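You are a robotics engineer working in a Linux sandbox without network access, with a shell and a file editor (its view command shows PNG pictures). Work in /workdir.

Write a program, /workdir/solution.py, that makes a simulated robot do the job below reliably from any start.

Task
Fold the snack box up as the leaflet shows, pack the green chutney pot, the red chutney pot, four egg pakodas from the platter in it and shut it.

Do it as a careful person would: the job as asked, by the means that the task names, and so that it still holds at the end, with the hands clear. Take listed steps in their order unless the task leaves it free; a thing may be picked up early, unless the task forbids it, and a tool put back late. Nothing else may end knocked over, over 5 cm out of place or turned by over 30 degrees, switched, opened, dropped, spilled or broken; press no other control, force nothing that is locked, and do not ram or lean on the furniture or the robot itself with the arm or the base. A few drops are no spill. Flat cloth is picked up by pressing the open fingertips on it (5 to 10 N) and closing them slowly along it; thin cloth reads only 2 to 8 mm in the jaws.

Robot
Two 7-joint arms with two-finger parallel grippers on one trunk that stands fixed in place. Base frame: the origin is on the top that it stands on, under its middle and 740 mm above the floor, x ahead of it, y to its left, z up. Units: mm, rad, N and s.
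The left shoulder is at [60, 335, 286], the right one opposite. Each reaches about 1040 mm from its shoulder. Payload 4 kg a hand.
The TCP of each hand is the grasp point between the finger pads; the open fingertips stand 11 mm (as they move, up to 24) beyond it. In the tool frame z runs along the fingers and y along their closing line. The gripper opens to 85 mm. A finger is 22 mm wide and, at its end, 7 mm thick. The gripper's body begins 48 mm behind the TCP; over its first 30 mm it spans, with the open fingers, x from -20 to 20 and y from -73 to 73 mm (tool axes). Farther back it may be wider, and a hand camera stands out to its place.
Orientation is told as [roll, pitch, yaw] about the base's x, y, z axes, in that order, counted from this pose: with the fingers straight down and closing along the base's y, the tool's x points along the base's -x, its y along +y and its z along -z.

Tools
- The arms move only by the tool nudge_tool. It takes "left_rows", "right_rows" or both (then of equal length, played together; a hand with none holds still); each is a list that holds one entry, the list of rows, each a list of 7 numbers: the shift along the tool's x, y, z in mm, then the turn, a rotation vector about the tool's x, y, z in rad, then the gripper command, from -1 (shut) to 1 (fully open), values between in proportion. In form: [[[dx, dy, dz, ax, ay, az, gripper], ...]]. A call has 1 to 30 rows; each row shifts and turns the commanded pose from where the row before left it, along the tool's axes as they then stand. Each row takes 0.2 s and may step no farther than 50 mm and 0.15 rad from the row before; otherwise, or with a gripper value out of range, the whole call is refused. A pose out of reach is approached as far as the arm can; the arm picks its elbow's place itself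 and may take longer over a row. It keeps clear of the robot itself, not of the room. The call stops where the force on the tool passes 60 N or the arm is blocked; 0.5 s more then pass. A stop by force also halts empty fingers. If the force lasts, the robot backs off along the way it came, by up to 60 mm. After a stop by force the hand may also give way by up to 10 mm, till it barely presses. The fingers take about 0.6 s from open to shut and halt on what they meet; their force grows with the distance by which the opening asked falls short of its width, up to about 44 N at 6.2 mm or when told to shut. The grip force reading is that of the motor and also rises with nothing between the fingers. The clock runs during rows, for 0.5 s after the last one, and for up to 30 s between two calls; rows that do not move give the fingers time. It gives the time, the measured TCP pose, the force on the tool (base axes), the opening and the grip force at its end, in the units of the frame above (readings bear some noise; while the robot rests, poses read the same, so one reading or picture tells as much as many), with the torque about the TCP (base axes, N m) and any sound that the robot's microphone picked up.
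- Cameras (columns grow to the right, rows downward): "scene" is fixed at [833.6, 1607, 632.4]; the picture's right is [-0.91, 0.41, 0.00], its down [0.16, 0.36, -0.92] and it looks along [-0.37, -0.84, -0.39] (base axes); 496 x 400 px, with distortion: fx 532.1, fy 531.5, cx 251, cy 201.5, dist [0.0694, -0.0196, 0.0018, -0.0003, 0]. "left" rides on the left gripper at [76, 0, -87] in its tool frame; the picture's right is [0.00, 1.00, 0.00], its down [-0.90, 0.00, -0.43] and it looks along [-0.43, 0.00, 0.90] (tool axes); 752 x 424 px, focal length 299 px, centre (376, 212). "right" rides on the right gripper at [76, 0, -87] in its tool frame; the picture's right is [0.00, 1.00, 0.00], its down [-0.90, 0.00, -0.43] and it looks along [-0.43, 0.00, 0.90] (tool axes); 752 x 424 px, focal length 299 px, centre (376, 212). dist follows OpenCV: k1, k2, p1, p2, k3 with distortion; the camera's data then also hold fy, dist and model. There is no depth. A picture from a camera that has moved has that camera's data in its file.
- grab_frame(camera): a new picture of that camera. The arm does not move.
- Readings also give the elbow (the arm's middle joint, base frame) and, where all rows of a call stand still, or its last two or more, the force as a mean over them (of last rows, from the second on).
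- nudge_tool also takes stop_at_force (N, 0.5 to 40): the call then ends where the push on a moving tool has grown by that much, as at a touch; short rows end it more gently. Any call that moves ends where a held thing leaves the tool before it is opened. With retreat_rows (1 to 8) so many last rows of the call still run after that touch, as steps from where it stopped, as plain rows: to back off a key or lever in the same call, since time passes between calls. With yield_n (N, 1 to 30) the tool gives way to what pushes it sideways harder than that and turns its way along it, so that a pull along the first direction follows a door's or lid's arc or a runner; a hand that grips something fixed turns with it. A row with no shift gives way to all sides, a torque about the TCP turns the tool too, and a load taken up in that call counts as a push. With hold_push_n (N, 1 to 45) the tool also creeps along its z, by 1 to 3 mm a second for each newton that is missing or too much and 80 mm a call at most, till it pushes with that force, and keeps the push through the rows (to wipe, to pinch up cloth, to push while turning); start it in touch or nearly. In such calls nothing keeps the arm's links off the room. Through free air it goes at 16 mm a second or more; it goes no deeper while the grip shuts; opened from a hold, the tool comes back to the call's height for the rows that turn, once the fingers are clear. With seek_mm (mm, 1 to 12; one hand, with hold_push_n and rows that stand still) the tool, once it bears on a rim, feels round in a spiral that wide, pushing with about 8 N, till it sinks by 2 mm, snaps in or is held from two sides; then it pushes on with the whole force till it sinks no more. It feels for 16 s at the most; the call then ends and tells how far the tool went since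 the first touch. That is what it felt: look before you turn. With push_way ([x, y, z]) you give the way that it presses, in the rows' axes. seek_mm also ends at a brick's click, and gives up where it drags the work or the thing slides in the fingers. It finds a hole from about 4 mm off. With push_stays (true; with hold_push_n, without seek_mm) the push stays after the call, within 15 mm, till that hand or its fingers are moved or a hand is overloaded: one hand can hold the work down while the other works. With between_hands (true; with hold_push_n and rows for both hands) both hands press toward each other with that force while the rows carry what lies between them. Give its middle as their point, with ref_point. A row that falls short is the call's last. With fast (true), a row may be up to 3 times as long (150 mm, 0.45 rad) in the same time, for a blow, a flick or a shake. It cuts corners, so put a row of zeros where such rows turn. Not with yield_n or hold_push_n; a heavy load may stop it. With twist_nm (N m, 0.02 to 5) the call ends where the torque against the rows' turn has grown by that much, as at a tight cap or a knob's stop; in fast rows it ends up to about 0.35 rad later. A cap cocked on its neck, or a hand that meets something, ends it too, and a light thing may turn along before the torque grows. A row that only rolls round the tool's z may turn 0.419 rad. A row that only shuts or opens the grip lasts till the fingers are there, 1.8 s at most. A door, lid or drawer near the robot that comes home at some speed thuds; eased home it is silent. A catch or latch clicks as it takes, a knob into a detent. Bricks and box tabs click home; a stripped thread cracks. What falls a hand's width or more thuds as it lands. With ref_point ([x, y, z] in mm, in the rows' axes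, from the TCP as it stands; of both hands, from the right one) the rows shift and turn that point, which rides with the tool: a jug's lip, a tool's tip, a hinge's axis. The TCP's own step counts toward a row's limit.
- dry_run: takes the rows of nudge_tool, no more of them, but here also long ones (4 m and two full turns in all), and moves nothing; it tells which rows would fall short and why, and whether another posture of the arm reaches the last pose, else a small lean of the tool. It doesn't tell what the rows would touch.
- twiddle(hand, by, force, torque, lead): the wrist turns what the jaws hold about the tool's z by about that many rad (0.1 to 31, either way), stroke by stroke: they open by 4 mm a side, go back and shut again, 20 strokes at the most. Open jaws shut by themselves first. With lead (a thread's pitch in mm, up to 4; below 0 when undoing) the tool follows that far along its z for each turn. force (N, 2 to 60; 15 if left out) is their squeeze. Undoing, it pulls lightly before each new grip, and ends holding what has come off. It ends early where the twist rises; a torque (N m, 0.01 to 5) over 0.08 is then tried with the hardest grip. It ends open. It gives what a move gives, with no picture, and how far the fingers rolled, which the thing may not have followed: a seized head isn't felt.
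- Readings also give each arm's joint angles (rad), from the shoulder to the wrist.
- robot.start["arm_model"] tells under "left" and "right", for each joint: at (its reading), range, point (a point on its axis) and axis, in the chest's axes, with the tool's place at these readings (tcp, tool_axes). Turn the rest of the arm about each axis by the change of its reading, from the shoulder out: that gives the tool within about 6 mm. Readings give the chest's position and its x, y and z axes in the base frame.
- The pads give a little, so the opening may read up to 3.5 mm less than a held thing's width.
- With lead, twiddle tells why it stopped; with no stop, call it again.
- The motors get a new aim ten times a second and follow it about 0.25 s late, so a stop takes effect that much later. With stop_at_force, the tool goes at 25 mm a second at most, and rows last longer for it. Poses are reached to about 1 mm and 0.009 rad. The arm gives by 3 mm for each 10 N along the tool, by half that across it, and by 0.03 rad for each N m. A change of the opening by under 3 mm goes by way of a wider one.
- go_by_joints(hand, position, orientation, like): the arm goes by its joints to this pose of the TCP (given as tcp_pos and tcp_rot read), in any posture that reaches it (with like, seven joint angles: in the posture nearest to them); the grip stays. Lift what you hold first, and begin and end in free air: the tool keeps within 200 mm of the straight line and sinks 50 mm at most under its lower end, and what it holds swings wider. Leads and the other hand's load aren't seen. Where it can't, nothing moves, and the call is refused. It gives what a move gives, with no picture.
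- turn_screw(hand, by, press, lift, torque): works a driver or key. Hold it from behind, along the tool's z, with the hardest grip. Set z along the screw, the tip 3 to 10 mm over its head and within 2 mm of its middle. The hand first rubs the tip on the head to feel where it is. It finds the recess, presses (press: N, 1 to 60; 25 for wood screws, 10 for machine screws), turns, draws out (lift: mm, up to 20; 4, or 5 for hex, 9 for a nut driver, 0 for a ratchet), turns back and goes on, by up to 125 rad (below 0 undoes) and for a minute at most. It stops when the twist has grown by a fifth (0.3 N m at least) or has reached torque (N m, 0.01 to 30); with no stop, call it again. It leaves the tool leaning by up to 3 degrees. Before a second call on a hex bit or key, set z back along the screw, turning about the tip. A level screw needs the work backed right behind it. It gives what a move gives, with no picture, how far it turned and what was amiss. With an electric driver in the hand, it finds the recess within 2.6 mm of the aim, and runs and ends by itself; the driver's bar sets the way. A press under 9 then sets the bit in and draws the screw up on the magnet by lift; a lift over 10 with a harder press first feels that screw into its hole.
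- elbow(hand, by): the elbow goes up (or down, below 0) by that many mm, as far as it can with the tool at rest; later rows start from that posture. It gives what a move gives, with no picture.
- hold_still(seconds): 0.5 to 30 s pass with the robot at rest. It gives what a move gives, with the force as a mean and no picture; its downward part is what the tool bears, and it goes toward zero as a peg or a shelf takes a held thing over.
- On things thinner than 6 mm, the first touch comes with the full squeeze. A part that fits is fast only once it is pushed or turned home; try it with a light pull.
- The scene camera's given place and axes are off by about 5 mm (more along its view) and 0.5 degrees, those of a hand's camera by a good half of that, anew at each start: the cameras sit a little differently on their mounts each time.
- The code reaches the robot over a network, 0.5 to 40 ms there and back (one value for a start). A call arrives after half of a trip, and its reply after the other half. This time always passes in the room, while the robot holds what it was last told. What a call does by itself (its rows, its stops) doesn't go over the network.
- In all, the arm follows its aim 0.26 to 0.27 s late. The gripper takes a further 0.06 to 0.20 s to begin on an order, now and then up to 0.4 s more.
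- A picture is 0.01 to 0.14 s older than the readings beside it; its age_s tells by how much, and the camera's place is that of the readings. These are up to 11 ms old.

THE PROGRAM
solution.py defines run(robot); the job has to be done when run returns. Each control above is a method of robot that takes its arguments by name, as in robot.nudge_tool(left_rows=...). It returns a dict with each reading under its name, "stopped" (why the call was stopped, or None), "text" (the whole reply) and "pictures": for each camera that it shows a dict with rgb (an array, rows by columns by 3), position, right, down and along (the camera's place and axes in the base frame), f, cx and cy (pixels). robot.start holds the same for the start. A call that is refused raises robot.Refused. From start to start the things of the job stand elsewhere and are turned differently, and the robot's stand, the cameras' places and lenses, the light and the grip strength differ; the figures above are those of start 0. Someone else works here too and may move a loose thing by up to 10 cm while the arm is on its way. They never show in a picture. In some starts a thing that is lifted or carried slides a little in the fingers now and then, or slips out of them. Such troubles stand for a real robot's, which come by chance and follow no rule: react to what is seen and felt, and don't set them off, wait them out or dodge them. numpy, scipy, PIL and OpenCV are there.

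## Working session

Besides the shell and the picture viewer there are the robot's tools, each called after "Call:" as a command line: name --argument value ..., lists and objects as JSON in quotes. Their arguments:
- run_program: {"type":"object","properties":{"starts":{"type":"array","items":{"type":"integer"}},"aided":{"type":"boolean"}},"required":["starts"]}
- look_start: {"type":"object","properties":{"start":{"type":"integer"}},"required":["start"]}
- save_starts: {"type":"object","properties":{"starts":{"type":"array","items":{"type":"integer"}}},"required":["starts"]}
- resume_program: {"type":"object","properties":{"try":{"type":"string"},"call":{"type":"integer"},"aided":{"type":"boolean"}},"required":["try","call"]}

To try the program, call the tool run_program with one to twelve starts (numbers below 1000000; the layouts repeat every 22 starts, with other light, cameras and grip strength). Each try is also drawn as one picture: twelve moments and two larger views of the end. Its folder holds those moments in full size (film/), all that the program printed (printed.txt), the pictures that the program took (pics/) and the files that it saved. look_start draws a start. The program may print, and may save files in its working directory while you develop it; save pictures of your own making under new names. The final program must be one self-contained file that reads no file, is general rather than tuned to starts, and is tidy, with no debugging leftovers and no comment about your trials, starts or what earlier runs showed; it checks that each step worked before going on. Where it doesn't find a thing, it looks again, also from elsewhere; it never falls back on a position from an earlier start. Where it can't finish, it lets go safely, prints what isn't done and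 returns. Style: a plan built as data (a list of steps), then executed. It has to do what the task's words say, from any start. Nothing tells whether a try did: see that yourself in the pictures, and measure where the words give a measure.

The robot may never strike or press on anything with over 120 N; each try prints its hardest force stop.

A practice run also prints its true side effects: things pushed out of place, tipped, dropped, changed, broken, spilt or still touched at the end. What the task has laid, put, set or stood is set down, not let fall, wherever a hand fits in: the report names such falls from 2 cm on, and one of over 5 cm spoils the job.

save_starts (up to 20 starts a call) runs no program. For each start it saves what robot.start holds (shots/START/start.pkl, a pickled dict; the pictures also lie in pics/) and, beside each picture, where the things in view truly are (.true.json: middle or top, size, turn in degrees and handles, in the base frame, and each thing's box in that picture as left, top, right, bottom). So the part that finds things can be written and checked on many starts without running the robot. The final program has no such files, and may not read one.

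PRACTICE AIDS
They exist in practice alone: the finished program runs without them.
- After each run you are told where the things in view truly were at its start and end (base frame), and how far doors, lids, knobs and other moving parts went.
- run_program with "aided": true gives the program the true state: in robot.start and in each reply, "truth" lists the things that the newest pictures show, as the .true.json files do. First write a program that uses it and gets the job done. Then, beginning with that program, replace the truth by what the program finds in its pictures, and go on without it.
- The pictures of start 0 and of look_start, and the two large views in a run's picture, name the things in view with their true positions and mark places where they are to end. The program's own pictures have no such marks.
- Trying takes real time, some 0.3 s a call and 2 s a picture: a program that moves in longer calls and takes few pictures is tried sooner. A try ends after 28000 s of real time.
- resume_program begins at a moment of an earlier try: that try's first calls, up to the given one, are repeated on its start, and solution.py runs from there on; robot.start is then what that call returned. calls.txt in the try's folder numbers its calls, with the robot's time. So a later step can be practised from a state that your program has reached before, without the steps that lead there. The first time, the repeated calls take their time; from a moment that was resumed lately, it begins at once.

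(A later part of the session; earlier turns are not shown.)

```bash
cd /workdir; cat dev/parts/a_model.py dev/parts/b_strokes.py
```

```text
"""Folds the snack box, packs two chutney pots and four pakodas in it and shuts it.

Lengths are in mm and angles in degrees unless a name says otherwise. The box frame has its origin under the
middle of the box's floor, u toward the front wall, v toward the right wall and z up.
"""
import re
from contextlib import suppress
from dataclasses import dataclass, field, replace
from functools import lru_cache, partial
from itertools import groupby, product

import cv2
import numpy as np
from scipy import ndimage, optimize, sparse
from scipy.sparse import csgraph
from scipy.spatial import ConvexHull
from scipy.spatial.transform import Rotation

HANDS = ('left', 'right')
U, V, UP = np.eye(3)


class Trouble(Exception):
    """A step could not be done."""


def other(hand):
    return 'right' if hand == 'left' else 'left'


def sin(deg):
    return np.sin(np.radians(deg))


def cos(deg):
    return np.cos(np.radians(deg))


def unit(vector):
    return np.asarray(vector, float) / np.linalg.norm(vector, axis=-1, keepdims=True)


def level(azimuth):
    return np.array([cos(azimuth), sin(azimuth), 0.0])


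def azimuth_of(way):
    return np.degrees(np.arctan2(way[1], way[0]))


def wrap(deg):
    return (deg + 180) % 360 - 180


def turn(axis, deg):
    return Rotation.from_rotvec(np.radians(deg) * unit(axis)).as_matrix()


def tool_axes(z, x):
    """The tool's axes with the fingers along z and the camera as near to the side x as can be."""
    z = unit(z)
    x = unit(x - z * (z @ x))
    return np.column_stack([x, np.cross(z, x), z])


def pose(position, axes=np.eye(3)):
    matrix = np.eye(4)
    matrix[:3, :3], matrix[:3, 3] = axes, position
    return matrix


def flat_pose(x, y, heading):
    """Poses on the table; the arguments may be arrays of one shape."""
    zero = np.zeros(np.shape(heading))
    rows = [cos(heading), -sin(heading), zero, x, sin(heading), cos(heading), zero, y, zero, zero, zero + 1, zero,
            zero, zero, zero, zero + 1]
    return np.stack(rows, -1).reshape(*zero.shape, 4, 4)


def flat_place(matrix):
    return np.array([matrix[0, 3], matrix[1, 3], heading_of(matrix)])


def heading_of(matrix):
    return np.degrees(np.arctan2(matrix[1, 0], matrix[0, 0]))


def shifted(matrix, shift):
    return pose(shift) @ matrix


def carry(matrix, points):
    """Points [..., n, 3] given in the frames matrix [..., 4, 4], told in the outer frame."""
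    return points @ np.swapaxes(matrix[..., :3, :3], -1, -2) + matrix[..., None, :3, 3]


# ---------------------------------------------------------------- the blank

CARD = 3.2


@dataclass(frozen=True)
class Panel:
    parent: str
    hinge: np.ndarray       # middle of the crease, on the flat blank
    out: np.ndarray         # the way from the crease across the panel
    width: float
    outline: np.ndarray     # corners at half the card's thickness


def make_panels():
    def panel(parent, hinge, out, outline):
        outline = np.array([[u, v, CARD / 2] for u, v in outline])
        hinge = np.array([*hinge, CARD / 2])
        return Panel(parent, hinge, out, ((outline - hinge) @ out).max(), outline)

    def strip(parent, start, end, half_start, half_end):
        corners = [(start, -half_start), (end, -half_end), (end, half_end), (start, half_start)]
        return panel(parent, (start, 0), np.sign(end - start) * U, corners)

    panels = {'floor': strip('', -91.4, 91.4, 86.5, 86.5),
              'front wall': strip('floor', 91.4, 144.5, 86.5, 86.5),
              'wall top': strip('front wall', 144.5, 151.3, 83.3, 83.3),
              'inner wall': strip('wall top', 151.3, 201, 83.3, 80.5),
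              'back wall': strip('floor', -91.4, -145, 86.5, 86.5),
              'lid': strip('back wall', -145, -317, 81.5, 81.5),
              'lid flap': strip('lid', -317, -362, 77, 65.5)}
    wall = [(-88, 86.5), (88, 86.5), (88, 139.3), (-88, 139.3)]
    ear = [(88, 89), (147.8, 89), (147.8, 127.3), (128, 137.4), (88, 137.4)]
    wing = [(-149, 81.5), (-154, 95), (-165.5, 107.5), (-180.5, 117.5), (-200, 126.8), (-293, 126.8), (-310.3, 81.5)]
    for side, sv in (('left', -1), ('right', 1)):
        panels[f'{side} wall'] = panel('floor', (0, 86.5 * sv), sv * V, [(u, v * sv) for u, v in wall])
        panels[f'{side} wing'] = panel('lid', (-246, 81.5 * sv), sv * V, [(u, v * sv) for u, v in wing])
        for end, su in (('front', 1), ('back', -1)):
            corners = [(u * su, v * sv) for u, v in ear]
            panels[f'{side} {end} ear'] = panel(f'{side} wall', (88 * su, 113 * sv), su * U, corners)
    return panels


PANELS = make_panels()
LOCKED = {'front wall': 90, 'wall top': 85, 'inner wall': 95, 'left front ear': 90, 'right front ear': 90}


@lru_cache(4000)
def crease_move(name, angle):
    panel = PANELS[name]
    axes = turn(np.cross(panel.out, UP), angle)
    return pose(panel.hinge - axes @ panel.hinge, axes)


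def panel_frames(angles):
    """For each panel, the move that takes it from the flat blank to where the crease angles put it."""
    frames = {'floor': np.eye(4)}
    for name, panel in PANELS.items():
        if panel.parent:
            frames[name] = frames[panel.parent] @ crease_move(name, angles.get(name, 0))
    return frames


def family(name):
    """A panel and all that hang on it."""
    return {name}.union(*(family(child) for child, panel in PANELS.items() if panel.parent == name))


def card_gap(centres, radii, angles, skip=()):
    """The least gap between spheres [..., n] in the box frame and the panels that stand off the table."""
    gap = np.full(centres.shape[:-2], 99.0)
    for name, frame in panel_frames(angles).items():
        outline = PANELS[name].outline
        if name not in skip and carry(frame, outline)[:, 2].max() > 8:
            local = carry(np.linalg.inv(frame), centres)
            distance = np.linalg.norm(local - np.clip(local, outline.min(0), outline.max(0)), axis=-1)
            gap = np.minimum(gap, (distance - radii).min(-1) - CARD / 2)
    return gap


def card_points(angles, names=PANELS, step=22):
    """Points along the edges and the middle lines of panels, in the box frame."""
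    points, frames = [], panel_frames(angles)
    for name in names:
        corners = carry(frames[name], PANELS[name].outline)
        lines = list(zip(corners, np.roll(corners, -1, 0)))
        if PANELS[name].width > 100:
            lines += [(corners[0], corners[2]), (corners[1], corners[3])]
        points += [np.linspace(start, end, int(np.linalg.norm(end - start) / step) + 1, endpoint=False)
                   for start, end in lines]
    return np.vstack(points)


# ---------------------------------------------------------------- the robot

SHOULDER = {'left': np.array([60.0, 330, 286]), 'right': np.array([60.0, -330, 286])}
JOINT_SIGNS = {'left': np.array([-1, 1, 1, 1, 1, 1, 1]), 'right': np.array([1, 1, -1, 1, -1, 1, -1])}
ELBOW_SWIVEL = {'left': 0.0, 'right': 0.0}     # how far each arm keeps its elbow from the top
UPPER_ARM, FOREARM, WRIST = 420.8, 314.4, 309.5
SPANS = (260, 726)      # how near to the shoulder and how far from it the wrist may be
FULL_OPENING = 85.0
FINGER_HALF_WIDTH, FINGER_THICKNESS = 11.0, 7.0
GIVE_ALONG, GIVE_ACROSS = 0.3, 0.62     # mm that the fingertip gives for each newton
HALF_TURN = np.diag([-1.0, -1, 1])
ARM_RADII = np.array([58.0, 58, 62, 52, 52])
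HAND_RADII = np.array([11.0, 13, 18, 22, 20] * 2 + [42, 42, 30, 22, 48, 46, 58])
STAND = np.array([[x, y, z, r] for x, y, z, r in
                  [(0, 0, 25, 52), (42, 0, 60, 36), (-60, 0, 60, 42), (-130, 0, 860, 85)]
                  + [(-0.22 * z, 0, z, 38) for z in range(120, 800, 60)]
                  + [(60, y, z, 50) for y in (-330, 330) for z in (20, 70, 120, 170)]
                  + [(60, y, z, 66) for y in (-330, 330) for z in (230, 286)]], float)
MAST = STAND[(STAND[:, 1] == 0) & (STAND[:, 2] > 250)]


def fingertip(opening):
    """How far the fingertips stand beyond the TCP."""
    return np.sqrt(57.06 ** 2 - (opening / 2 - 6.5) ** 2) - 33.36


def hand_spheres(opening):
    """Centres, in the tool frame, of the spheres of HAND_RADII: fingers, body, camera and wrist."""
    half, tip = opening / 2, fingertip(opening)
    finger = [(half + 3, tip - 11), (half + 6, tip - 32), (half + 17, tip - 52), (40 + half / 4, -66),
              (half / 2 + 8, -38)]
    return np.array([(0, side * y, z) for side in (-1, 1) for y, z in finger]
                    + [(0, 0, -85), (0, 0, -125), (78, 0, -97), (48, 0, -122), (0, 0, -178), (0, 0, -240),
                       (0, 0, -WRIST)], float)


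def yaw_pitch(yaw, pitch):
    cy, sy, cp, sp = np.cos(yaw), np.sin(yaw), np.cos(pitch), np.sin(pitch)
    rows = [cy * cp, -sy, cy * sp, sy * cp, cy, sy * sp, -sp, 0 * sp, cp]
    return np.stack(rows, -1).reshape(*np.shape(yaw), 3, 3)


def arm_plane(hand, swing, rise):
    """Axes with z from the shoulder to the wrist and the elbow toward -x."""
    return yaw_pitch(swing, np.pi / 2 - rise) @ turn(UP, ELBOW_SWIVEL[hand])


def elbow_angles(span):
    """The angles (rad) that the upper arm and the forearm make with the line from shoulder to wrist."""
    span = np.clip(span, 120, UPPER_ARM + FOREARM - 0.1)
    return (np.arccos((span ** 2 + UPPER_ARM ** 2 - FOREARM ** 2) / (2 * span * UPPER_ARM)),
            np.arccos((span ** 2 + FOREARM ** 2 - UPPER_ARM ** 2) / (2 * span * FOREARM)))


def posture_for(hand, tool):
    """The wrist's swing, rise and span from the shoulder and its three joint angles (rad, mm) at the tool poses,
    and the room in mm that is left to the arm's limits."""
    wrist = tool[..., :3, 3] - WRIST * tool[..., :3, 2] - SHOULDER[hand]
    span, out = np.linalg.norm(wrist, axis=-1), np.linalg.norm(wrist[..., :2], axis=-1)
    swing, rise = np.arctan2(wrist[..., 1], wrist[..., 0]), np.arctan2(wrist[..., 2], out)
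    upper, lower = elbow_angles(span)
    forearm = arm_plane(hand, swing, rise) @ yaw_pitch(0 * span, lower)
    rest = np.swapaxes(forearm, -1, -2) @ tool[..., :3, :3] @ HALF_TURN
    twist = np.arctan2(rest[..., 1, 2], rest[..., 0, 2])
    bend = np.arccos(np.clip(rest[..., 2, 2], -1, 1))
    roll = np.arctan2(rest[..., 2, 1], -rest[..., 2, 0])
    upright = 1.45 - rise - upper * (ELBOW_SWIVEL[hand] == 0)
    spare = np.min([2.9 - abs(swing), 2.5 - abs(twist), bend - 0.15, 2.0 - bend, 2.9 - abs(roll), upright], 0)
    room = np.min([span - SPANS[0], SPANS[1] - span, out - 200, 150 * spare], 0)
    return np.stack([swing, rise, span, twist, bend, roll], -1), room


def tool_for(hand, posture):
    swing, rise, span, twist, bend, roll = np.moveaxis(posture, -1, 0)
    plane = arm_plane(hand, swing, rise)
    forearm = plane @ yaw_pitch(0 * span, elbow_angles(span)[1])
    axes = forearm @ yaw_pitch(twist, bend) @ yaw_pitch(roll, 0 * roll) @ HALF_TURN
    tool = np.zeros((*np.shape(swing), 4, 4))
    tool[..., :3, :3], tool[..., 3, 3] = axes, 1
    tool[..., :3, 3] = SHOULDER[hand] + span[..., None] * plane[..., 2] + WRIST * axes[..., 2]
    return tool


def arm_spheres(hand, posture):
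    """Centres of the spheres of ARM_RADII, along the upper arm and the forearm."""
    plane, span = arm_plane(hand, posture[..., 0], posture[..., 1]), posture[..., 2:3]
    angle = elbow_angles(span)[0]
    elbow = UPPER_ARM * (np.cos(angle) * plane[..., 2] - np.sin(angle) * plane[..., 0])
    forearm = span * plane[..., 2] - elbow
    return SHOULDER[hand] + np.stack([0.36 * elbow, 0.68 * elbow, elbow, elbow + 0.35 * forearm,
                                      elbow + 0.68 * forearm], -2)


def highest_elbow(hand, posture):
    slope = posture[..., 1] + elbow_angles(posture[..., 2])[0]
    return SHOULDER[hand] + UPPER_ARM * yaw_pitch(posture[..., 0], -slope)[..., 0]


def sphere_gap(first, first_radii, second, second_radii):
    """The least gap between two sets of spheres [..., n, 3] and [..., m, 3]."""
    squares = ((first ** 2).sum(-1)[..., :, None] + (second ** 2).sum(-1)[..., None, :]
               - 2 * first @ np.swapaxes(second, -1, -2))
    return (np.sqrt(np.maximum(squares, 0)) - np.reshape(first_radii, (-1, 1)) - second_radii).min((-1, -2))


# ---------------------------------------------------------------- the things around the box

PLATTER = np.array([82.5, 125.0, 12.0])     # half width, half length, height
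FOOD_HEIGHT = 27.0
LEAFLET = np.array([210.0, 96.5, 265.0])    # half length, half depth, height; its face leans back by 30 degrees
MAP_SPAN, MAP_STEP = 1200, 4
HEADROOM = 745.0                            # shelves may hang this low on the leaflet's side of the table
BACKROOM = 190.0                            # and a wall may stand this near behind the leaflet's middle


@dataclass
class Room:
    leaflet: np.ndarray
    platter: np.ndarray
    table: np.ndarray           # half planes that bound a part of the table known to be there
    doubt: float = 0.0          # how far the leaflet and the platter may be from these places
    platter_height: float = PLATTER[2] + FOOD_HEIGHT
    maps: tuple = field(default=None, init=False)

    def loose_gap(self, centres, radii):
        """The least gap between spheres and the leaflet or the platter with its food."""
        x, y, z = np.moveaxis(carry(np.linalg.inv(self.leaflet), centres), -1, 0)
        face = z * sin(30) - (y + LEAFLET[1]) * cos(30)
        section = np.max([face, y - LEAFLET[1], z - LEAFLET[2]], 0)
        ends = abs(x) - LEAFLET[0]
        leaflet = np.where((section > 0) & (ends > 0), np.hypot(section, ends), np.maximum(section, ends))
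        beyond = abs(carry(np.linalg.inv(self.platter), centres)) - [*PLATTER[:2], self.platter_height]
        platter = np.linalg.norm(np.maximum(beyond, 0), axis=-1) + np.minimum(beyond.max(-1), 0)
        return (np.minimum(leaflet, platter) - radii).min(-1) - self.doubt

    def depth(self, points):
        """How far points lie behind the middle of the leaflet."""
        return carry(np.linalg.inv(self.leaflet), points)[..., 1]

    def freedom(self, hand, tool, spheres):
        """The room, in mm, that an arm has at these tool poses, and the centres of all its spheres."""
        posture, room = posture_for(hand, tool)
        grip, arm = carry(tool, spheres), arm_spheres(hand, posture)
        whole, radii = np.concatenate([grip, arm], -2), np.r_[HAND_RADII, ARM_RADII]
        tops = np.stack([highest_elbow(hand, posture), grip[..., -1, :]], -2)
        overhead = np.maximum(HEADROOM - ARM_RADII.max() - tops[..., 2], -200 - self.depth(tops)).min(-1)
        behind = (BACKROOM - HAND_RADII - self.depth(grip)).min(-1)
        room = np.min([room, overhead, behind, self.loose_gap(whole, radii) - 8,
                       sphere_gap(grip, HAND_RADII, STAND[:, :3], STAND[:, 3]) - 10,
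                       sphere_gap(arm[..., 1:, :], ARM_RADII[1:], MAST[:, :3], MAST[:, 3])], 0)
        return room, whole

    def on_table(self, points):
        """How far the outermost of the points lies inside the known table."""
        return -(points[..., :2] @ self.table[:, :2].T + self.table[:, 2]).max((-1, -2))
< truncated lines 345-483 >
..."""The fingers pinch an ear and turn it in. They keep its wall at the angle upright meanwhile, since the
    ear's lower edge would jam on the card below if the wall leant inward."""
    wall, start = PANELS[name].parent, angles.get(name, 0)
    su, sv = np.sign(PANELS[name].hinge[:2])
    #           wall angle, ear angle, rise, opening
    moments = [(angles[wall], start, rise, opening) for rise, opening in ((40, 36), (15, 36), (0, 36), (0, 36), (0, 0),
                                                                          (0, 0), (0, 0))]
    moments += [(upright, angle, 0, 0) for angle in np.linspace(start, until, int(until - start) // 8 + 2)]
    moments += [(upright, until - 25, 0, 0), (89, until - 50, 0, 0), (89, 80, 0, 0), (89, 80, 0, 24), (89, 80, 12, 24),
                (89, 80, 42, 24)]
    frames = [shifted(panel_frames({wall: tilt, name: angle})[name], rise * UP) for tilt, angle, rise, _ in moments]
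    paths, costs = [], []
    for lean, side in product((0, -12, 12, -24, 24), (1, -1)):
        axes = tool_axes(-cos(lean) * sv * V - sin(lean) * U, side * U)
        paths.append(frames @ tip_pose([122 * su, 128 * sv, CARD / 2] + 12 * axes[:, 2], axes))
        costs.append(0.25 * abs(lean))
    return Choices(np.array(paths), np.array([moment[3] for moment in moments], float), np.array(costs))


#          u and z of the outer fingertip, opening, tilt
ROLLING = [(150, 72, 56, 30), (150, 50, 56, 30), (150, 34, 56, 30), (135, 34, 56, 30), (120, 37, 53, 30),
           (105, 40, 49, 30), (93, 42, 47, 30), (92, 41, 46, 22), (92, 38, 45, 14), (92, 34, 42, 6), (92, 29, 39, 0),
           (92, 24, 35, 0), (92, 20, 30, 0), (92, 17, 24, 0), (92, 15, 18, 0), (93, 14, 12, 0), (93, 14, 7, 0),
           (93, 14, 7, 0)]


def roll_choices():
    """The outer finger takes the front wall upright and backs it; the inner one rolls the inner wall down."""
    paths, costs = [], []
    for v, lean, side in product((0, -22, 22, -44, 44), (0, -12, 12, -24, 24), (1, -1)):
        axes = tool_axes(-cos(lean) * UP - sin(lean) * V, side * V)
        paths.append([tip_pose([u, v, z] - turn(V, tilt) @ U * opening / 2, turn(V, tilt) @ axes, opening)
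                      for u, z, opening, tilt in ROLLING])
        costs.append(0.2 * abs(lean) + 0.004 * v ** 2)
    return Choices(np.array(paths), np.array([moment[2] for moment in ROLLING], float), np.array(costs))


def locking_choices():
    """The shut fingers hold the floor while the inner wall is rolled, then press on the wall's top."""
    paths, costs = [], []
    for u, v, lean, side in product((-10, -45), (-64, -42, 42, 64), (0, -12, 12, -22, 22, -32, 32), (1, -1)):
        axes = tool_axes(-cos(lean) * UP - sin(lean) * V, side * V)
        tips = [(u, 0.5 * v, CARD)] * (len(ROLLING) - 1) + [(87, v, 60)]
        paths.append([tip_pose(tip + tip_reach(axes, UP) * UP, axes) for tip in tips])
        costs.append(0.2 * abs(lean))
    return Choices(np.array(paths), np.zeros(len(ROLLING)), np.array(costs))


def raising_choices():
    """The fingers pinch a wing near the lid's hinge and lift by it, so that the back wall's crease gives first.
    The pinch is light enough for the wing to turn in it."""
    #          back wall, rise, opening
    moments = [(0, rise, 30) for rise in (45, 15, 0, 0)] + [(0, 0, LIGHT_PINCH)] * 3
    moments += [(wall, 0, LIGHT_PINCH) for wall in (*range(6, 85, 6), 88, 76, 64, 52)]
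    moments += [(52, rise, 30) for rise in (0, 0, 20, 50)]
    paths, costs = [], []
    for sv, start, side in product((1, -1), (-5, -18), (1, -1)):
        path, top = [], 0
        for wall, rise, _ in moments:
            top = max(top, wall)
            frame = panel_frames({'back wall': wall, 'lid': -top / 15})['lid']
            axes = turn(V, start + 0.4 * wall) @ tool_axes(-UP, side * U)
            pivot = carry(frame, np.array([[-215, 81.5 * sv, 32 + rise]]))[0]
            path.append(tip_pose(pivot + 14 * axes[:, 2], axes))
        paths.append(path)
        costs.append(0.1 * abs(start))
    return Choices(np.array(paths), np.array([moment[2] for moment in moments], float), np.array(costs))


# While the lid is shut: its angle, and the u and z of the other hand's inner corner, which tucks the flap in.
LEAVING = [(56, 100, 74), (56, 140, 70)]
TUCKING = [(76, 140, 64), (76, 118, 64), (68, 75, 64), (75, 75, 64), (82, 76, 63), (82, 92, 64), (82, 112, 68),
           (85, 130, 76), (90, 135, 80), (93, 135, 80)]
LIFT_OFF = (8, 20, 50)


def lid_point(wall, lid, along, v=0.0):
    """A point on the lid's outer face at a distance from its hinge, and the way into the face."""
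    frame = panel_frames({'back wall': wall, 'lid': lid})['lid']
    return carry(frame, np.array([[-145 - along, v, 0]]))[0], frame[:3, 2]


def shutting_choices(moments, leading, bent):
    """The shut fingers come under the lid's edge from behind and lead it up. They bear on it near its hinge while
    the wings go in, which keeps the back wall upright, and press it home. The more the lid's own crease is bent
    already, the nearer they bear."""
    #        back wall, lid, distance from the lid's hinge
    stages = [(72 - bent, 8 + bent, 148), (80 - bent, 10 + bent, 135 - 1.5 * bent),
              (86 - bent / 2, 14 + bent, 112 - 1.8 * bent), (89, 19 + 0.8 * bent, 92 - 1.4 * bent),
              *((89, lid, 60 + lid - 1.6 * bent) for lid in np.linspace(24 + 0.7 * bent, 56, 9))] if leading else []
    stages += [(89, lid, min(60 + lid - (1.6 * bent if lid < 60 else 0), 118)) for lid, _, _ in moments]
    paths, costs = [], []
    for v, tilt, lean, side in product((0, -25, 25), (15, 25), (0, -12, 12, -24, 24), (1, -1)):
        axes = turn(-V, tilt) @ tool_axes(-cos(lean) * UP - sin(lean) * V, side * U)
        down, ahead = turn(-V, tilt) @ -UP, turn(-V, tilt) @ U
        tips = [lid_point(slope - bent, bent + slope / 9, 173.6, v)[0] - FINGER_HALF_WIDTH * ahead
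                + (28 - slope / 10 - tip_reach(axes, down)) * down for slope in np.linspace(16 + bent / 2, 82 - tilt, 10)]
        tips = [tips[0] + [-36, 0, 90], tips[0] + [-18, 0, 0]] + tips if leading else []
        for stage in stages:
            point, inward = lid_point(*stage, v)
            tips.append(point - tip_reach(axes, inward) * inward)
        tips += [tips[-1] + rise * UP for rise in LIFT_OFF]
        paths.append([tip_pose(tip, axes) for tip in tips])
        costs.append(0.15 * abs(lean) + 0.03 * abs(v) + 0.1 * tilt)
    return Choices(np.array(paths), np.zeros(len(paths[0])), np.array(costs))


def tucking_choices(moments, count):
    """The shut fingers hold the box by the front wall's top, then push the edge of the lid's flap in over it."""
    paths, costs = [], []
    for v, lean in product((0, -30, 30), (0, -12, 12, -24, 24)):
        holding, tucking = (turn(V, tilt) @ tool_axes(-cos(lean) * UP - sin(lean) * V, U) for tilt in (26, 12))
        corner = [tip_reach(tucking, U), v, tip_reach(tucking, UP) - 4.6]
        path = [tip_pose(np.add([u, 0, z], corner), tucking if lid > 60 else holding)
                for lid, u, z in moments + moments[-1:] * len(LIFT_OFF)]
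        paths.append([tip_pose([94, v, 55 + 7 * abs(sin(lean))], holding)] * (count - len(path)) + path)
        costs.append(0.2 * abs(lean) + 0.03 * abs(v))
    return Choices(np.array(paths), np.zeros(count), np.array(costs))


def packing_choices(slots):
    """The fingers set food down at each of some points, closing across the box."""
    paths, costs = [], []
    for lean, side in product((0, -12, 12, -24, 24), (1, -1)):
        axes = turn(V, lean) @ tool_axes(-UP, side * U)
        paths.append([pose(slot + 13 * UP - (13.5 - 9 * abs(sin(lean))) * axes[:, 2], axes) for slot in slots])
        costs.append(0.4 * abs(lean))
    return Choices(np.array(paths), np.full(len(slots), 56.0), np.array(costs))


def slot_grips():
    """Ways to pinch the bridge between the floor's two slots, with a corner of each fingertip dipped into a slot."""
    paths, costs = [], []
    for lean, azimuth, side in product((20, 30), (0, 180), (1, -1)):
        axes = leaning(lean, azimuth, side * level(azimuth))
        seat = np.array([85.2, 0, 0]) + np.sign(axes[2, 0]) * FINGER_HALF_WIDTH * axes[:, 0]
        paths.append([tip_pose(seat + [u, 0, z], axes, 72) for u, z in ((2, 22), (2.5, 0), (-3, 0), (0, 0), (0, 0))])
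        costs.append(0.1 * (30 - lean))
    return Choices(np.array(paths), np.array([72, 72, 72, 72, 53.0]), np.array(costs))


def sliding_grips(angles, depth):
    """Ways to pinch one of the standing walls from above, to slide the box by it; the slots serve if no wall is up."""
    spots = [([u, 86.5 * sv, 54.6], U) for side, sv in (('left', -1), ('right', 1)) for u in (-42, 42)
             if angles.get(f'{side} wall', 0) > 80]
    if angles.get('wall top', 0) > 80:
        spots += [([88, v, 56.5], V) for v in (-40, 40)]
    if not spots:
        return slot_grips().clear_of([angles])
    paths, costs = [], []
    for (spot, along), lean, side in product(spots, (0, -24, 24), (1, -1)):
        axes = tool_axes(-cos(lean) * UP - sin(lean) * along, side * along)
        paths.append([tip_pose(spot + rise * UP + depth * axes[:, 2], axes) for rise in (depth + 18, 0, 0)])
        costs.append(0.15 * abs(lean))
    ways = Choices(np.array(paths), np.array([PINCH_OPENING, PINCH_OPENING, 0]), np.array(costs))
    return ways.clear_of([angles], {'left wall', 'right wall', *family('front wall')})


def holding_choices(name='floor'):
    """Both fingertips press a panel on the table."""
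    outline = PANELS[name].outline
    middle, half = outline.mean(0), np.ptp(outline, axis=0) / 2
    stances = [leaning(0, 0, level(camera)) for camera in range(0, 360, 45)]
    stances += [leaning(lean, azimuth, side * level(azimuth))
                for lean, azimuth, side in product((15, 28, 40), range(0, 360, 30), (1, -1))]
    paths, costs = [], []
    for du, dv, axes in product((-54, -27, 0, 27, 54), (-50, -25, 0, 25, 50), stances):
        if all(abs(d) + tip_reach(axes, way, HOLD_OPENING) < half @ way - 9 for d, way in ((du, U), (dv, V))):
            tip = middle + [du, dv, CARD / 2 + tip_reach(axes, UP)]
            paths.append([tip_pose(tip, axes, HOLD_OPENING)])
            costs.append(lean_cost(np.degrees(np.arccos(min(1, -axes[2, 2])))))
    return Choices(np.array(paths), np.array([HOLD_OPENING]), np.array(costs))


# ---------------------------------------------------------------- who does a stroke, and how

ENOUGH_ROOM = 22.0
BODY_RADII = np.r_[HAND_RADII, ARM_RADII]


@dataclass
class Pick:
    score: float
    room: float
    hand: str
    work: int
    hold: int = None


class Stroke:
    """One hand's work on the box, with the other hand holding a panel down if one is named."""

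    def __init__(self, work, hold=None, force=0.0, line=None, peak=None, dwell=0.0, handover=None, hands=HANDS,
                 sweep=np.zeros((0, 3)), support=PANELS['floor'].outline * 0.7, strut=None):
        """The crease sets for dwell seconds at the moment peak; the holding hand lets go at the moment handover.
        sweep are points of the card that need free room, support those that need the table under them. strut is the
        force on the edge of a flat flap that is to be lifted."""
        self.work, self.hold, self.force, self.peak, self.dwell, self.hands = work, hold, force, peak, dwell, hands
        self.handover, self.sweep, self.support, self.strut = handover, sweep, support, strut
        if hold:
            worker, holder = (carry(ways.keys, ways.spheres) for ways in (work, hold))
            self.apart = np.array([sphere_gap(way, HAND_RADII, holder, HAND_RADII).min(-1) for way in worker]) - 8
            self.costs = self.work.costs[:, None] + self.hold.costs
            if line is not None:
                tips = carry(hold.keys[:, 0], fingertip(hold.openings[0]) * UP[None])[:, 0]
                offset = abs(self.work.along[:, None] - tips @ line)
                self.apart = np.where(offset < 32, self.apart, -99)
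                self.costs = self.costs + 0.15 * offset

    def card_room(self, room, places):
        return np.minimum(room.card_room(places, self.sweep[:0], self.sweep) - 4,
                          room.on_table(carry(places, self.support)))

    def promise(self, room, places):
        """A quick upper bound on the score at many places, from the wrists' reach alone."""
        def reach(hand, ways):
            wrists = ways.keys[..., :3, 3] - WRIST * ways.keys[..., :3, 2]
            shoulders = carry(np.linalg.inv(places), SHOULDER[hand][None])[:, 0]
            spans = np.sqrt((wrists ** 2).sum(-1)[..., None] - 2 * wrists @ shoulders.T + (shoulders ** 2).sum(-1))
            free = np.minimum(np.minimum(spans - SPANS[0], SPANS[1] - spans).min(1), ENOUGH_ROOM)
            return (free - ways.costs[:, None]).max(0, initial=-999)

        scores = [reach(hand, self.work) + (reach(other(hand), self.hold) - ENOUGH_ROOM if self.hold else 0)
                  for hand in self.hands]
        return np.max(scores, 0) + 3 * np.minimum(self.card_room(room, places), 0)

    def best(self, room, place, extra=None, beat=-np.inf):
        """The best choice of hands and stances with the box at a place, if its score beats the one given.
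        extra(hand, tools) adds a cost for getting to the first poses."""
        found = None
        if self.card_room(room, place) < 0:
            return None
        for hand in self.hands:
            tools = place @ self.work.keys
            free, body = room.freedom(hand, tools, self.work.spheres)
            free = np.minimum(free.min(-1), ENOUGH_ROOM)
            costs = extra(hand, tools[:, 0]) if extra else 0 * free
            if (free - self.work.costs - costs).max(initial=-np.inf) <= beat:
                continue
            if self.hold is None:
                scores = free - self.work.costs - costs
                work = int(scores.argmax())
                found, beat = Pick(scores[work], free[work], hand, work), scores[work]
                continue
            tools = place @ self.hold.keys
            hold_free, hold_body = room.freedom(other(hand), tools, self.hold.spheres)
            costs = self.costs + costs[:, None] + (extra(other(hand), tools[:, 0]) if extra else 0)
            free = np.minimum(np.minimum(free[:, None], hold_free.min(-1)), self.apart)
            scores = free - costs + 3 * np.minimum(free, 0)
            order = np.argsort(-scores, axis=None)[:400]
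            for work, hold in zip(*np.unravel_index(order, scores.shape)):
                if scores[work, hold] <= beat:
                    break
                gap = min(free[work, hold],
                          sphere_gap(body[work], BODY_RADII, hold_body[hold], BODY_RADII).min() - 8)
                score = gap - costs[work, hold] + 3 * min(gap, 0)
                if score > beat:
                    found, beat = Pick(score, gap, hand, work, hold), score
        return found
```

```bash
cd /workdir; sed -n 340,361p dev/parts/a_model.py; sed -n 1,122p dev/parts/b_strokes.py
```

```text
        return room, whole

    def on_table(self, points):
        """How far the outermost of the points lies inside the known table."""
        return -(points[..., :2] @ self.table[:, :2].T + self.table[:, 2]).max((-1, -2))

    def card_room(self, places, flat, raised):
        """The least gap that points of the card have to the things on the table, with the box at each of some
        places. Card that lies flat can pass under the robot's stand."""
        if self.maps is None:
            axis = np.arange(-MAP_SPAN, MAP_SPAN + 1, MAP_STEP)
            spots = np.stack(np.meshgrid(axis, axis, [0.0], indexing='ij'), -1)
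            loose = self.loose_gap(spots, 0)
            feet = STAND[STAND[:, 2] < 200]
            stand = (np.linalg.norm(spots[..., :2] - feet[:, :2], axis=-1) - feet[:, 3]).min(-1)
            self.maps = loose, np.minimum(loose, stand)
        gaps = []
        for points, clearance in zip((flat, raised), self.maps):
            cells = np.rint(carry(places, points)[..., :2] / MAP_STEP)
            cells = np.clip(cells.astype(int) + MAP_SPAN // MAP_STEP, 0, len(clearance) - 1)
            gaps.append(clearance[cells[..., 0], cells[..., 1]].min(-1, initial=99))
        return np.minimum(*gaps)


# ---------------------------------------------------------------- strokes: hand paths in the box frame

STRUT_FORCE = 17.0      # push along a flat flap that lets friction lift its edge
BEARING = 6             # the moment of a lifting stroke at which the fingers bear on that edge
HOLD_OPENING, PINCH_OPENING, LIGHT_PINCH = 50.0, 32.0, 2.5
HOVER = 72.0            # fingertip height that clears the standing walls


def leaning(lean, azimuth, camera):
    """Tool axes with the wrist leant toward an azimuth and the camera toward the way given."""
    return tool_axes(-cos(lean) * UP - sin(lean) * level(azimuth), camera)


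def lean_cost(lean):
    return 0.15 * abs(lean) + 0.6 * max(abs(lean) - 34, 0)


def tip_reach(axes, way, opening=0.0):
    """How far the corners of the fingertips stand out from their middle along a way."""
    return FINGER_HALF_WIDTH * abs(axes[:, 0] @ way) + (opening / 2 + FINGER_THICKNESS) * abs(axes[:, 1] @ way)


def tip_pose(tip, axes, opening=0.0):
    """The tool pose that puts the middle of the fingertips at a point."""
    return pose(tip - fingertip(opening) * axes[:, 2], axes)


def give(axes, force):
    """How far beyond the fingertip's place the aim has to lie for it to push with a force."""
    along = axes[:, 2] * (axes[:, 2] @ force)
    return GIVE_ALONG * along + GIVE_ACROSS * (force - along)


def corner_path(panel, along, axes, corners):
    """Poses that lead the shut fingers' inner lower corner through (distance from the crease, height) pairs."""
    origin = panel.hinge * [1, 1, 0] + along * np.cross(panel.out, UP)
    offset = tip_reach(axes, panel.out) * panel.out + tip_reach(axes, UP) * UP
    return np.array([tip_pose(origin + d * panel.out + z * UP + offset, axes) for d, z in corners])


def lifting_corners(width, until, force=STRUT_FORCE, step=4.0):
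    """The fingers come down beside a flat flap, bear on its edge and take it up by friction."""
    corners = [(width + 7, 30), (width + 7, 10), (width + 7, -1), (width + 2, -2), (width - 0.3 * force, -3.5)]
    for angle in np.arange(0, until + 0.1, step):
        corners.append(((width - GIVE_ACROSS * force) * cos(angle),
                        (width - GIVE_ALONG * force) * sin(angle) - 0.18 * force * cos(angle)))
    return corners


def face_corner(radius, angle):
    """A point on the outer face of a flap that stands at an angle."""
    return radius * cos(angle) + CARD / 2 * sin(angle), CARD / 2 + radius * sin(angle) - CARD / 2 * cos(angle)


def folding_corners(width, start, until):
    """Lifts a flap if it lies flat, bends it over by its outer face to an angle and lets it spring back. The
    fingers slip from the edge to the face on a long way over; on a short one they let go and come again."""
    radius, corners = width - 12, []
    if start < 30 and until > 120:
        corners = lifting_corners(width, 48)
        corners += [(width * cos(angle) - 4, height * radius) for angle, height in ((58, 0.82), (68, 0.86), (79, 0.93))]
    else:
        if start < 30:
            corners, start = lifting_corners(width, 76, step=7.6) + [(14, width + 8)], 32
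        outside = width * cos(min(start, 90)) + 14
        corners += [(outside, width + 8), (outside, 0.5 * width * sin(start)), (14, 0.55 * radius), (6, 0.8 * radius)]
    corners += [face_corner(radius, angle) for angle in np.linspace(90, until, 9)]
    corners += [face_corner(radius, angle) for angle in np.linspace(until, 75, 5)[1:]]
    return corners + [(radius * cos(75) + 8, HOVER)]


def front_corners():
    """Lifts the front wall by the edge that the folded inner wall makes, and pushes it home against the ears."""
    corners = [(96, 40), (96, 4), (68, 1)] + lifting_corners(59.5, 48, 14)[3:]
    corners += [(59.5 * cos(angle) - 4, height * 41) for angle, height in ((58, 0.82), (68, 0.86), (79, 0.93))]
    corners += [face_corner(40, angle) for angle in (90, 96, 102, 102, 102, 85, 65, 45)]
    return corners + [(52, 26), (58, 40), (62, HOVER)]


@dataclass
class Choices:
    """Ways to do one hand's part of a stroke."""
    paths: np.ndarray       # [way, moment, 4, 4]
    openings: np.ndarray    # [moment]
    costs: np.ndarray
    along: np.ndarray = None
    keys: np.ndarray = field(init=False)
    spheres: np.ndarray = field(init=False)

    def __post_init__(self):
        moments = np.unique(np.linspace(0, len(self.openings) - 1, 10).round().astype(int))
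        self.keys = self.paths[:, moments]
        self.spheres = np.array([hand_spheres(opening) for opening in self.openings[moments]])

    def only(self, keep):
        return Choices(self.paths[keep], self.openings, self.costs[keep],
                       None if self.along is None else self.along[keep])

    def clear_of(self, states, skip=()):
        """The ways that keep the hand off the standing panels."""
        centres = carry(self.keys, self.spheres)
        gap = np.min([card_gap(centres, HAND_RADII, angles, skip).min(-1) for angles in states], 0)
        return self.only((gap > 3) & ((centres[..., 10:, 2] - HAND_RADII[10:]).min((-1, -2)) > 12))


def flap_choices(name, corners, places):
    """The shut fingers work on a flap with their narrow side; the hand may lean along the crease only."""
    panel = PANELS[name]
    crease = np.cross(panel.out, UP)
    paths, costs, spots = [], [], []
    for along, lean, side in product(places, (0, -12, 12, -24, 24, -34, 34, -44, 44), (1, -1)):
        axes = tool_axes(-cos(lean) * UP - sin(lean) * crease, side * panel.out)
        paths.append(corner_path(panel, along, axes, corners))
        costs.append(lean_cost(lean) + 0.03 * abs(along))
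        spots.append(panel.hinge @ crease + along)
    return Choices(np.array(paths), np.zeros(len(corners)), np.array(costs), np.array(spots))


def ear_choices(name, angles, until, upright):
    """The fingers pinch an ear and turn it in. They keep its wall at the angle upright meanwhile, since the
```

```bash
cd /workdir; cat dev/parts/f_steps.py; cat dev/parts/d_slide.py
```

```text
# ---------------------------------------------------------------- the steps

FRONT_EARS = {'left front ear', 'right front ear'}
SLOTS = np.array([(u, v, CARD) for u in (-53, -3, 46) for v in (-34, 34)])     # where the food is set


def underlay(*names):
    """Points that must lie on the table for work on these panels."""
    outlines = [PANELS[name].outline for name in names]
    return np.vstack([outline.mean(0) + 0.7 * (outline - outline.mean(0)) for outline in outlines])


def swept(name, states):
    return np.vstack([card_points(angles, family(name)) for angles in states])


def flap_stroke(name, corners, states, held, force, places, **more):
    work = flap_choices(name, corners, places).clear_of(states, family(name) | FRONT_EARS)
    return Stroke(work, holding_choices(held).clear_of(states), force, np.cross(PANELS[name].out, UP),
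                  sweep=swept(name, states[:1]), support=underlay(held, name), **more)


def fold_stroke(name, angles, until, dwell):
    held = 'lid' if PANELS[name].parent == 'lid' else 'floor'
    places = (-20, 0, 20) if held == 'lid' else (-50, -25, 0, 25, 50)
    states = [angles, {**angles, name: 90}, {**angles, name: min(until, 150)}]
    start = angles.get(name, 0)
    corners = folding_corners(PANELS[name].width, start, min(until + (6 if start > 30 else 0), 165))
    return flap_stroke(name, corners, states, held, 38, places, peak=-5, dwell=dwell,
                       strut=-STRUT_FORCE * PANELS[name].out if start < 30 else None)


def ear_stroke(name, angles):
    states = [{**angles, name: angle} for angle in (angles.get(name, 0), 20, 90)]
    work = ear_choices(name, angles, 142, 84 if 'front' in name else 90).clear_of(states, {name, PANELS[name].parent})
    return Stroke(work, holding_choices().clear_of(states), 20, peak=-6, dwell=8, sweep=swept(name, states))


def front_stroke(name, angles):
    states = [angles, {**angles, name: 90}]
    return flap_stroke(name, front_corners(), states, 'floor', 35, (-40, -20, 0, 20, 40), peak=-6, dwell=8,
                       strut=-14 * U)


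def lock_stroke(name, angles):
    front = family(name) | FRONT_EARS
    return Stroke(roll_choices().clear_of([angles], front), locking_choices().clear_of([angles], front), 25)


def raise_stroke(name, angles):
    states = [{**angles, name: wall, 'lid': lid} for wall, lid in ((0, 0), (45, -5), (90, -10))]
    holds = holding_choices().clear_of(states)
    backward = carry(holds.keys[:, 0], fingertip(HOLD_OPENING) * UP[None])[:, 0, 0] < 10    # else the box tips
    return Stroke(raising_choices(), holds.only(backward), 35, peak=-7, dwell=8, sweep=swept(name, states))


def shut_stroke(name, angles):
    """A lid that an earlier attempt has left half shut needs no leading up, and the box no holding."""
    lid, wall, flap = (angles.get(panel, 0) for panel in (name, 'back wall', 'lid flap'))
    leading = lid < 35 or wall < 72
    moments = LEAVING if leading else [(lid - 14, 175, 90)]
    lower = np.clip(0.18 * (50 - flap), -2, 5)    # brings the flap's edge to the same height
    moments = moments + [(angle + lower, u, z) for angle, u, z in TUCKING[:2]] + TUCKING[2:]
    work = shutting_choices(moments, leading, np.clip(lid, 0, 42) * leading)
    states = [{**angles, 'back wall': angle, name: 0} for angle in (20, 50)] if leading else [angles]
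    return Stroke(work, tucking_choices(moments, len(work.openings)), 20 * leading, dwell=8,
                  peak=-len(LIFT_OFF), handover=-len(moments) - len(LIFT_OFF), sweep=swept(name, states))


@dataclass
class Fold:
    """A step of the folding. It has worked if its panel then stands at the angle low or more."""
    title: str
    panel: str
    maker: object           # (panel, angles) -> Stroke
    action: str             # the method of Job that plays the stroke
    low: float
    usual: float
    others: dict = field(default_factory=dict)      # the angles at which it usually leaves other panels
    also: tuple = ()        # other panels that may end at any angle
    mishaps: tuple = ()     # angles at which the panels may stand if it works only in part

    def after(self, angles):
        return {**angles, **self.others, self.panel: self.usual}

    def outcomes(self, angles):
        return [self.after(angles), angles, *({**angles, **mishap} for mishap in self.mishaps)]

    def watched(self):
        return [self.panel, *self.also]

    def done(self, angles):
        return angles.get(self.panel, 0) >= self.low


@dataclass
class Pack:
    """A piece of food to be set in the box."""
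    title: str
    kind: str
    slot: int

    def after(self, angles):
        return angles


def side_wall(side):
    ears = {f'{side} {end} ear': -44 for end in ('front', 'back')}
    return Fold(f'raise the {side} wall', f'{side} wall', partial(fold_stroke, until=163, dwell=8), 'perform',
                84, 96, ears, tuple(ears))


def ear(side, end):
    return Fold(f'turn the {side} {end} ear in', f'{side} {end} ear', ear_stroke, 'perform',
                60 if end == 'front' else 76, 80,
                {f'{side} wall': 89})


def wing(side):
    return Fold(f'crease the {side} wing', f'{side} wing', partial(fold_stroke, until=155, dwell=8), 'perform',
                84, 88)


# The steps of one entry may be done in any order.
PLAN = [
    [side_wall('left'), side_wall('right')],
    [ear('left', 'front'), ear('right', 'front')],
    [Fold('crease the inner wall', 'inner wall', partial(fold_stroke, until=160, dwell=0), 'perform', 66, 81)],
    [Fold('raise the front wall', 'front wall', front_stroke, 'perform', 40, 54)],
    [Fold('roll the inner wall down till its tabs click', 'front wall', lock_stroke, 'lock', 82, 90,
          LOCKED | {'left wall': 89, 'right wall': 89}, mishaps=({'front wall': 53, 'wall top': 45, 'inner wall': 74},))],
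    [ear('left', 'back'), ear('right', 'back')],
    [wing('left'), wing('right'),
     Fold("crease the lid's flap", 'lid flap', partial(fold_stroke, until=100, dwell=4), 'perform', 42, 54)],
    [Fold('raise the back wall', 'back wall', raise_stroke, 'perform', 18, 30, {'lid': -3}, ('lid',),
          ({'back wall': 13, 'lid': 34},))],
    [Pack('pack the green chutney pot', 'green', 0)],
    [Pack('pack the red chutney pot', 'red', 1)],
    *([Pack(f'pack egg pakoda {count} of 4', 'pakoda', 1 + count)] for count in (1, 2, 3, 4)),
    [Fold('shut the lid with its flaps inside', 'lid', shut_stroke, 'shut', 86, 91,
          {'back wall': 90, 'lid flap': 90, 'left back ear': 90, 'right back ear': 90},
          ('back wall', 'lid flap'),
          tuple({'back wall': wall, 'lid': lid, 'lid flap': flap}
                for wall, lid, flap in ((20, 45, 54), (55, 30, 54), (88, 40, 45), (88, 55, 0), (88, 72, 0))))],
]


# ---------------------------------------------------------------- sliding the box to a better place

CELL = np.array([20.0, 20.0, 6.0])      # x, y and heading
CELL_RANGE = np.array([19, 19, 35])
CELL_COST = np.array([0.25, 0.25, 0.3])
GRIP_COST = 7.0
MISFIT = -40.0      # the score of a stroke for which the hands have no room


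class Slides:
    """The places to which the box can be slid from where it is, with what it costs and the way there. The margins
    that are kept to things shrink by slack."""

    def __init__(self, room, box, angles, depth, slack):
        self.room, self.grips, self.slack = room, sliding_grips(angles, depth), slack
        points = card_points(angles)
        raised = (points[:, 2] > 6) | (abs(points[:, :2]) < 92).all(1)
        self.flat, self.raised = points[~raised], points[raised]
        self.weight = np.array([[-20, -30, 0], [-20, 30, 0], [-20 if angles.get('back wall') else -100, 0, 0]])

        cells = np.stack(np.meshgrid(*(np.arange(-n, n + 1) for n in CELL_RANGE), indexing='ij'), -1)
        coords = flat_place(box) + cells * CELL
        near = room.on_table(flat_pose(*np.moveaxis(coords, -1, 0))[..., None, :3, 3]) > -60
        gaps = np.full(near.shape, -99.0)
        gaps[near] = np.concatenate([self.card_gap(flat_pose(*part.T))
                                     for part in np.array_split(coords[near], 40)])
        free = gaps > min(0, self.card_gap(box)) - 9
        self.coords, self.gaps = coords[free], gaps[free]
        self.places = flat_pose(*self.coords.T)
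        count = len(self.coords)
        index = np.full(np.add(free.shape, 1), -1)
        index[:-1, :-1, :-1][free] = np.arange(count)
        stands = room.on_table(carry(self.places, self.weight)) > 10
        stands[index[tuple(CELL_RANGE)]] = True

        self.holds = list(product(HANDS, range(len(self.grips.costs))))
        edges = []
        for layer, (hand, grip) in enumerate(self.holds, 1):
            spare = self.hand_room(hand, grip, self.places)
            held = np.r_[spare > 0, False]
            toll = 1 + 4 * np.clip(1 - np.minimum(spare, self.gaps) / 15, 0, 1) + 3 * np.maximum(-self.gaps, 0)
            for axis in range(3):
                beside = np.roll(index, -1, axis)[:-1, :-1, :-1][free]
                nodes = np.flatnonzero(held[:-1] & held[beside])
                edges.append([layer * count + nodes, layer * count + beside[nodes],
                              CELL_COST[axis] * np.maximum(toll[nodes], toll[beside[nodes]])])
            nodes = np.flatnonzero(held[:-1] & stands)
            edges.append([nodes, layer * count + nodes, (GRIP_COST + self.grips.costs[grip]) / 2 + 0 * nodes])
        starts, ends, costs = (np.concatenate(part) for part in zip(*edges))
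        graph = sparse.csr_matrix((costs, (starts, ends)), shape=[count * (len(self.holds) + 1)] * 2)
        costs, self.previous = csgraph.dijkstra(graph, False, index[tuple(CELL_RANGE)], True)
        self.costs = costs[:count]

    def card_gap(self, places):
        return self.room.card_room(places, self.flat, self.raised) - 7 + self.slack / 2

    def hand_room(self, hand, grip, places):
        tools = places @ self.grips.keys[grip, -1]
        spans = np.linalg.norm(tools[:, :3, 3] - WRIST * tools[:, :3, 2] - SHOULDER[hand], axis=-1)
        spare = np.minimum(spans - SPANS[0], SPANS[1] - spans)
        spare[spare > 0] = self.room.freedom(hand, tools[spare > 0], self.grips.spheres[0])[0]
        return spare - 3 + self.slack

    def best_for(self, due, later, budget, tries=400):
        """The place that suits at least one of the strokes that are due, and all strokes as well as can be. Those
        for which there are few places count most. The way there may cost up to a budget."""
        strokes = due + later
        nodes = np.flatnonzero((self.costs < budget) & ((self.gaps > 1) | (self.costs == 0)))
        hopes = np.array([stroke.promise(self.room, self.places[nodes]) for stroke in strokes]).T
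        hopes[hopes < -12] = MISFIT
        weights = np.r_[1 + 90 / (20 + (hopes[:, :len(due)] > MISFIT).sum(0)), 0.8 ** np.arange(1, len(later) + 1)]
        bounds = np.where(hopes[:, :len(due)].max(1) > MISFIT, hopes @ weights - 0.3 * self.costs[nodes], -np.inf)
        found, beat = None, -np.inf
        for attempt in range(tries):
            at = bounds.argmax() if attempt else self.costs[nodes].argmin()
            if attempt and bounds[at] <= beat + 2:
                break
            scores = hopes[at].copy()
            for index in np.flatnonzero(scores > MISFIT):
                pick = strokes[index].best(self.room, self.places[nodes[at]])
                scores[index] = pick.score if pick and pick.room > 3 - self.slack else MISFIT
                value = scores @ weights - 0.3 * self.costs[nodes[at]]
                if value < beat:
                    break
            else:
                if scores[:len(due)].max() > MISFIT:
                    found, beat = nodes[at], value
            apart = np.linalg.norm((self.coords[nodes] - self.coords[nodes[at]]) / CELL * [1, 1, 0.6], axis=1)
            bounds -= min((hopes[at] - scores) @ weights, 40) * 0.5 * np.exp(-(apart / 2) ** 2)
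            bounds[at] = -np.inf
        return found

    def legs_to(self, node):
        """For each grip on the way to a place: the hand, the grip's poses and the places that the box passes."""
        chain = [node]
        while self.previous[chain[-1]] >= 0:
            chain.append(self.previous[chain[-1]])
        legs = []
        for layer, states in groupby(chain[::-1], lambda state: state // len(self.coords)):
            nodes = np.array(list(states)) % len(self.coords)
            if layer:
                hand, grip = self.holds[layer - 1]
                legs.append((hand, self.grips.paths[grip], self.straighten(hand, grip, self.coords[nodes])))
        return legs

    def straighten(self, hand, grip, corners):
        def line(start, end):
            return np.linspace(start, end, int(np.abs((end - start) / CELL).max() * 2) + 2)[1:]

        def spare(coords):
            places = flat_pose(*coords.T)
            return min(self.card_gap(places).min(), self.hand_room(hand, grip, places).min(), 12)

        way, at = [corners[:1]], 0
        while at < len(corners) - 1:
            to = next((to for to in range(len(corners) - 1, at + 1, -1)
                       if spare(line(corners[at], corners[to])) > spare(corners[at:to + 1]) - 3), at + 1)
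            way.append(line(corners[at], corners[to]))
            at = to
        return flat_pose(*np.vstack(way).T)
```

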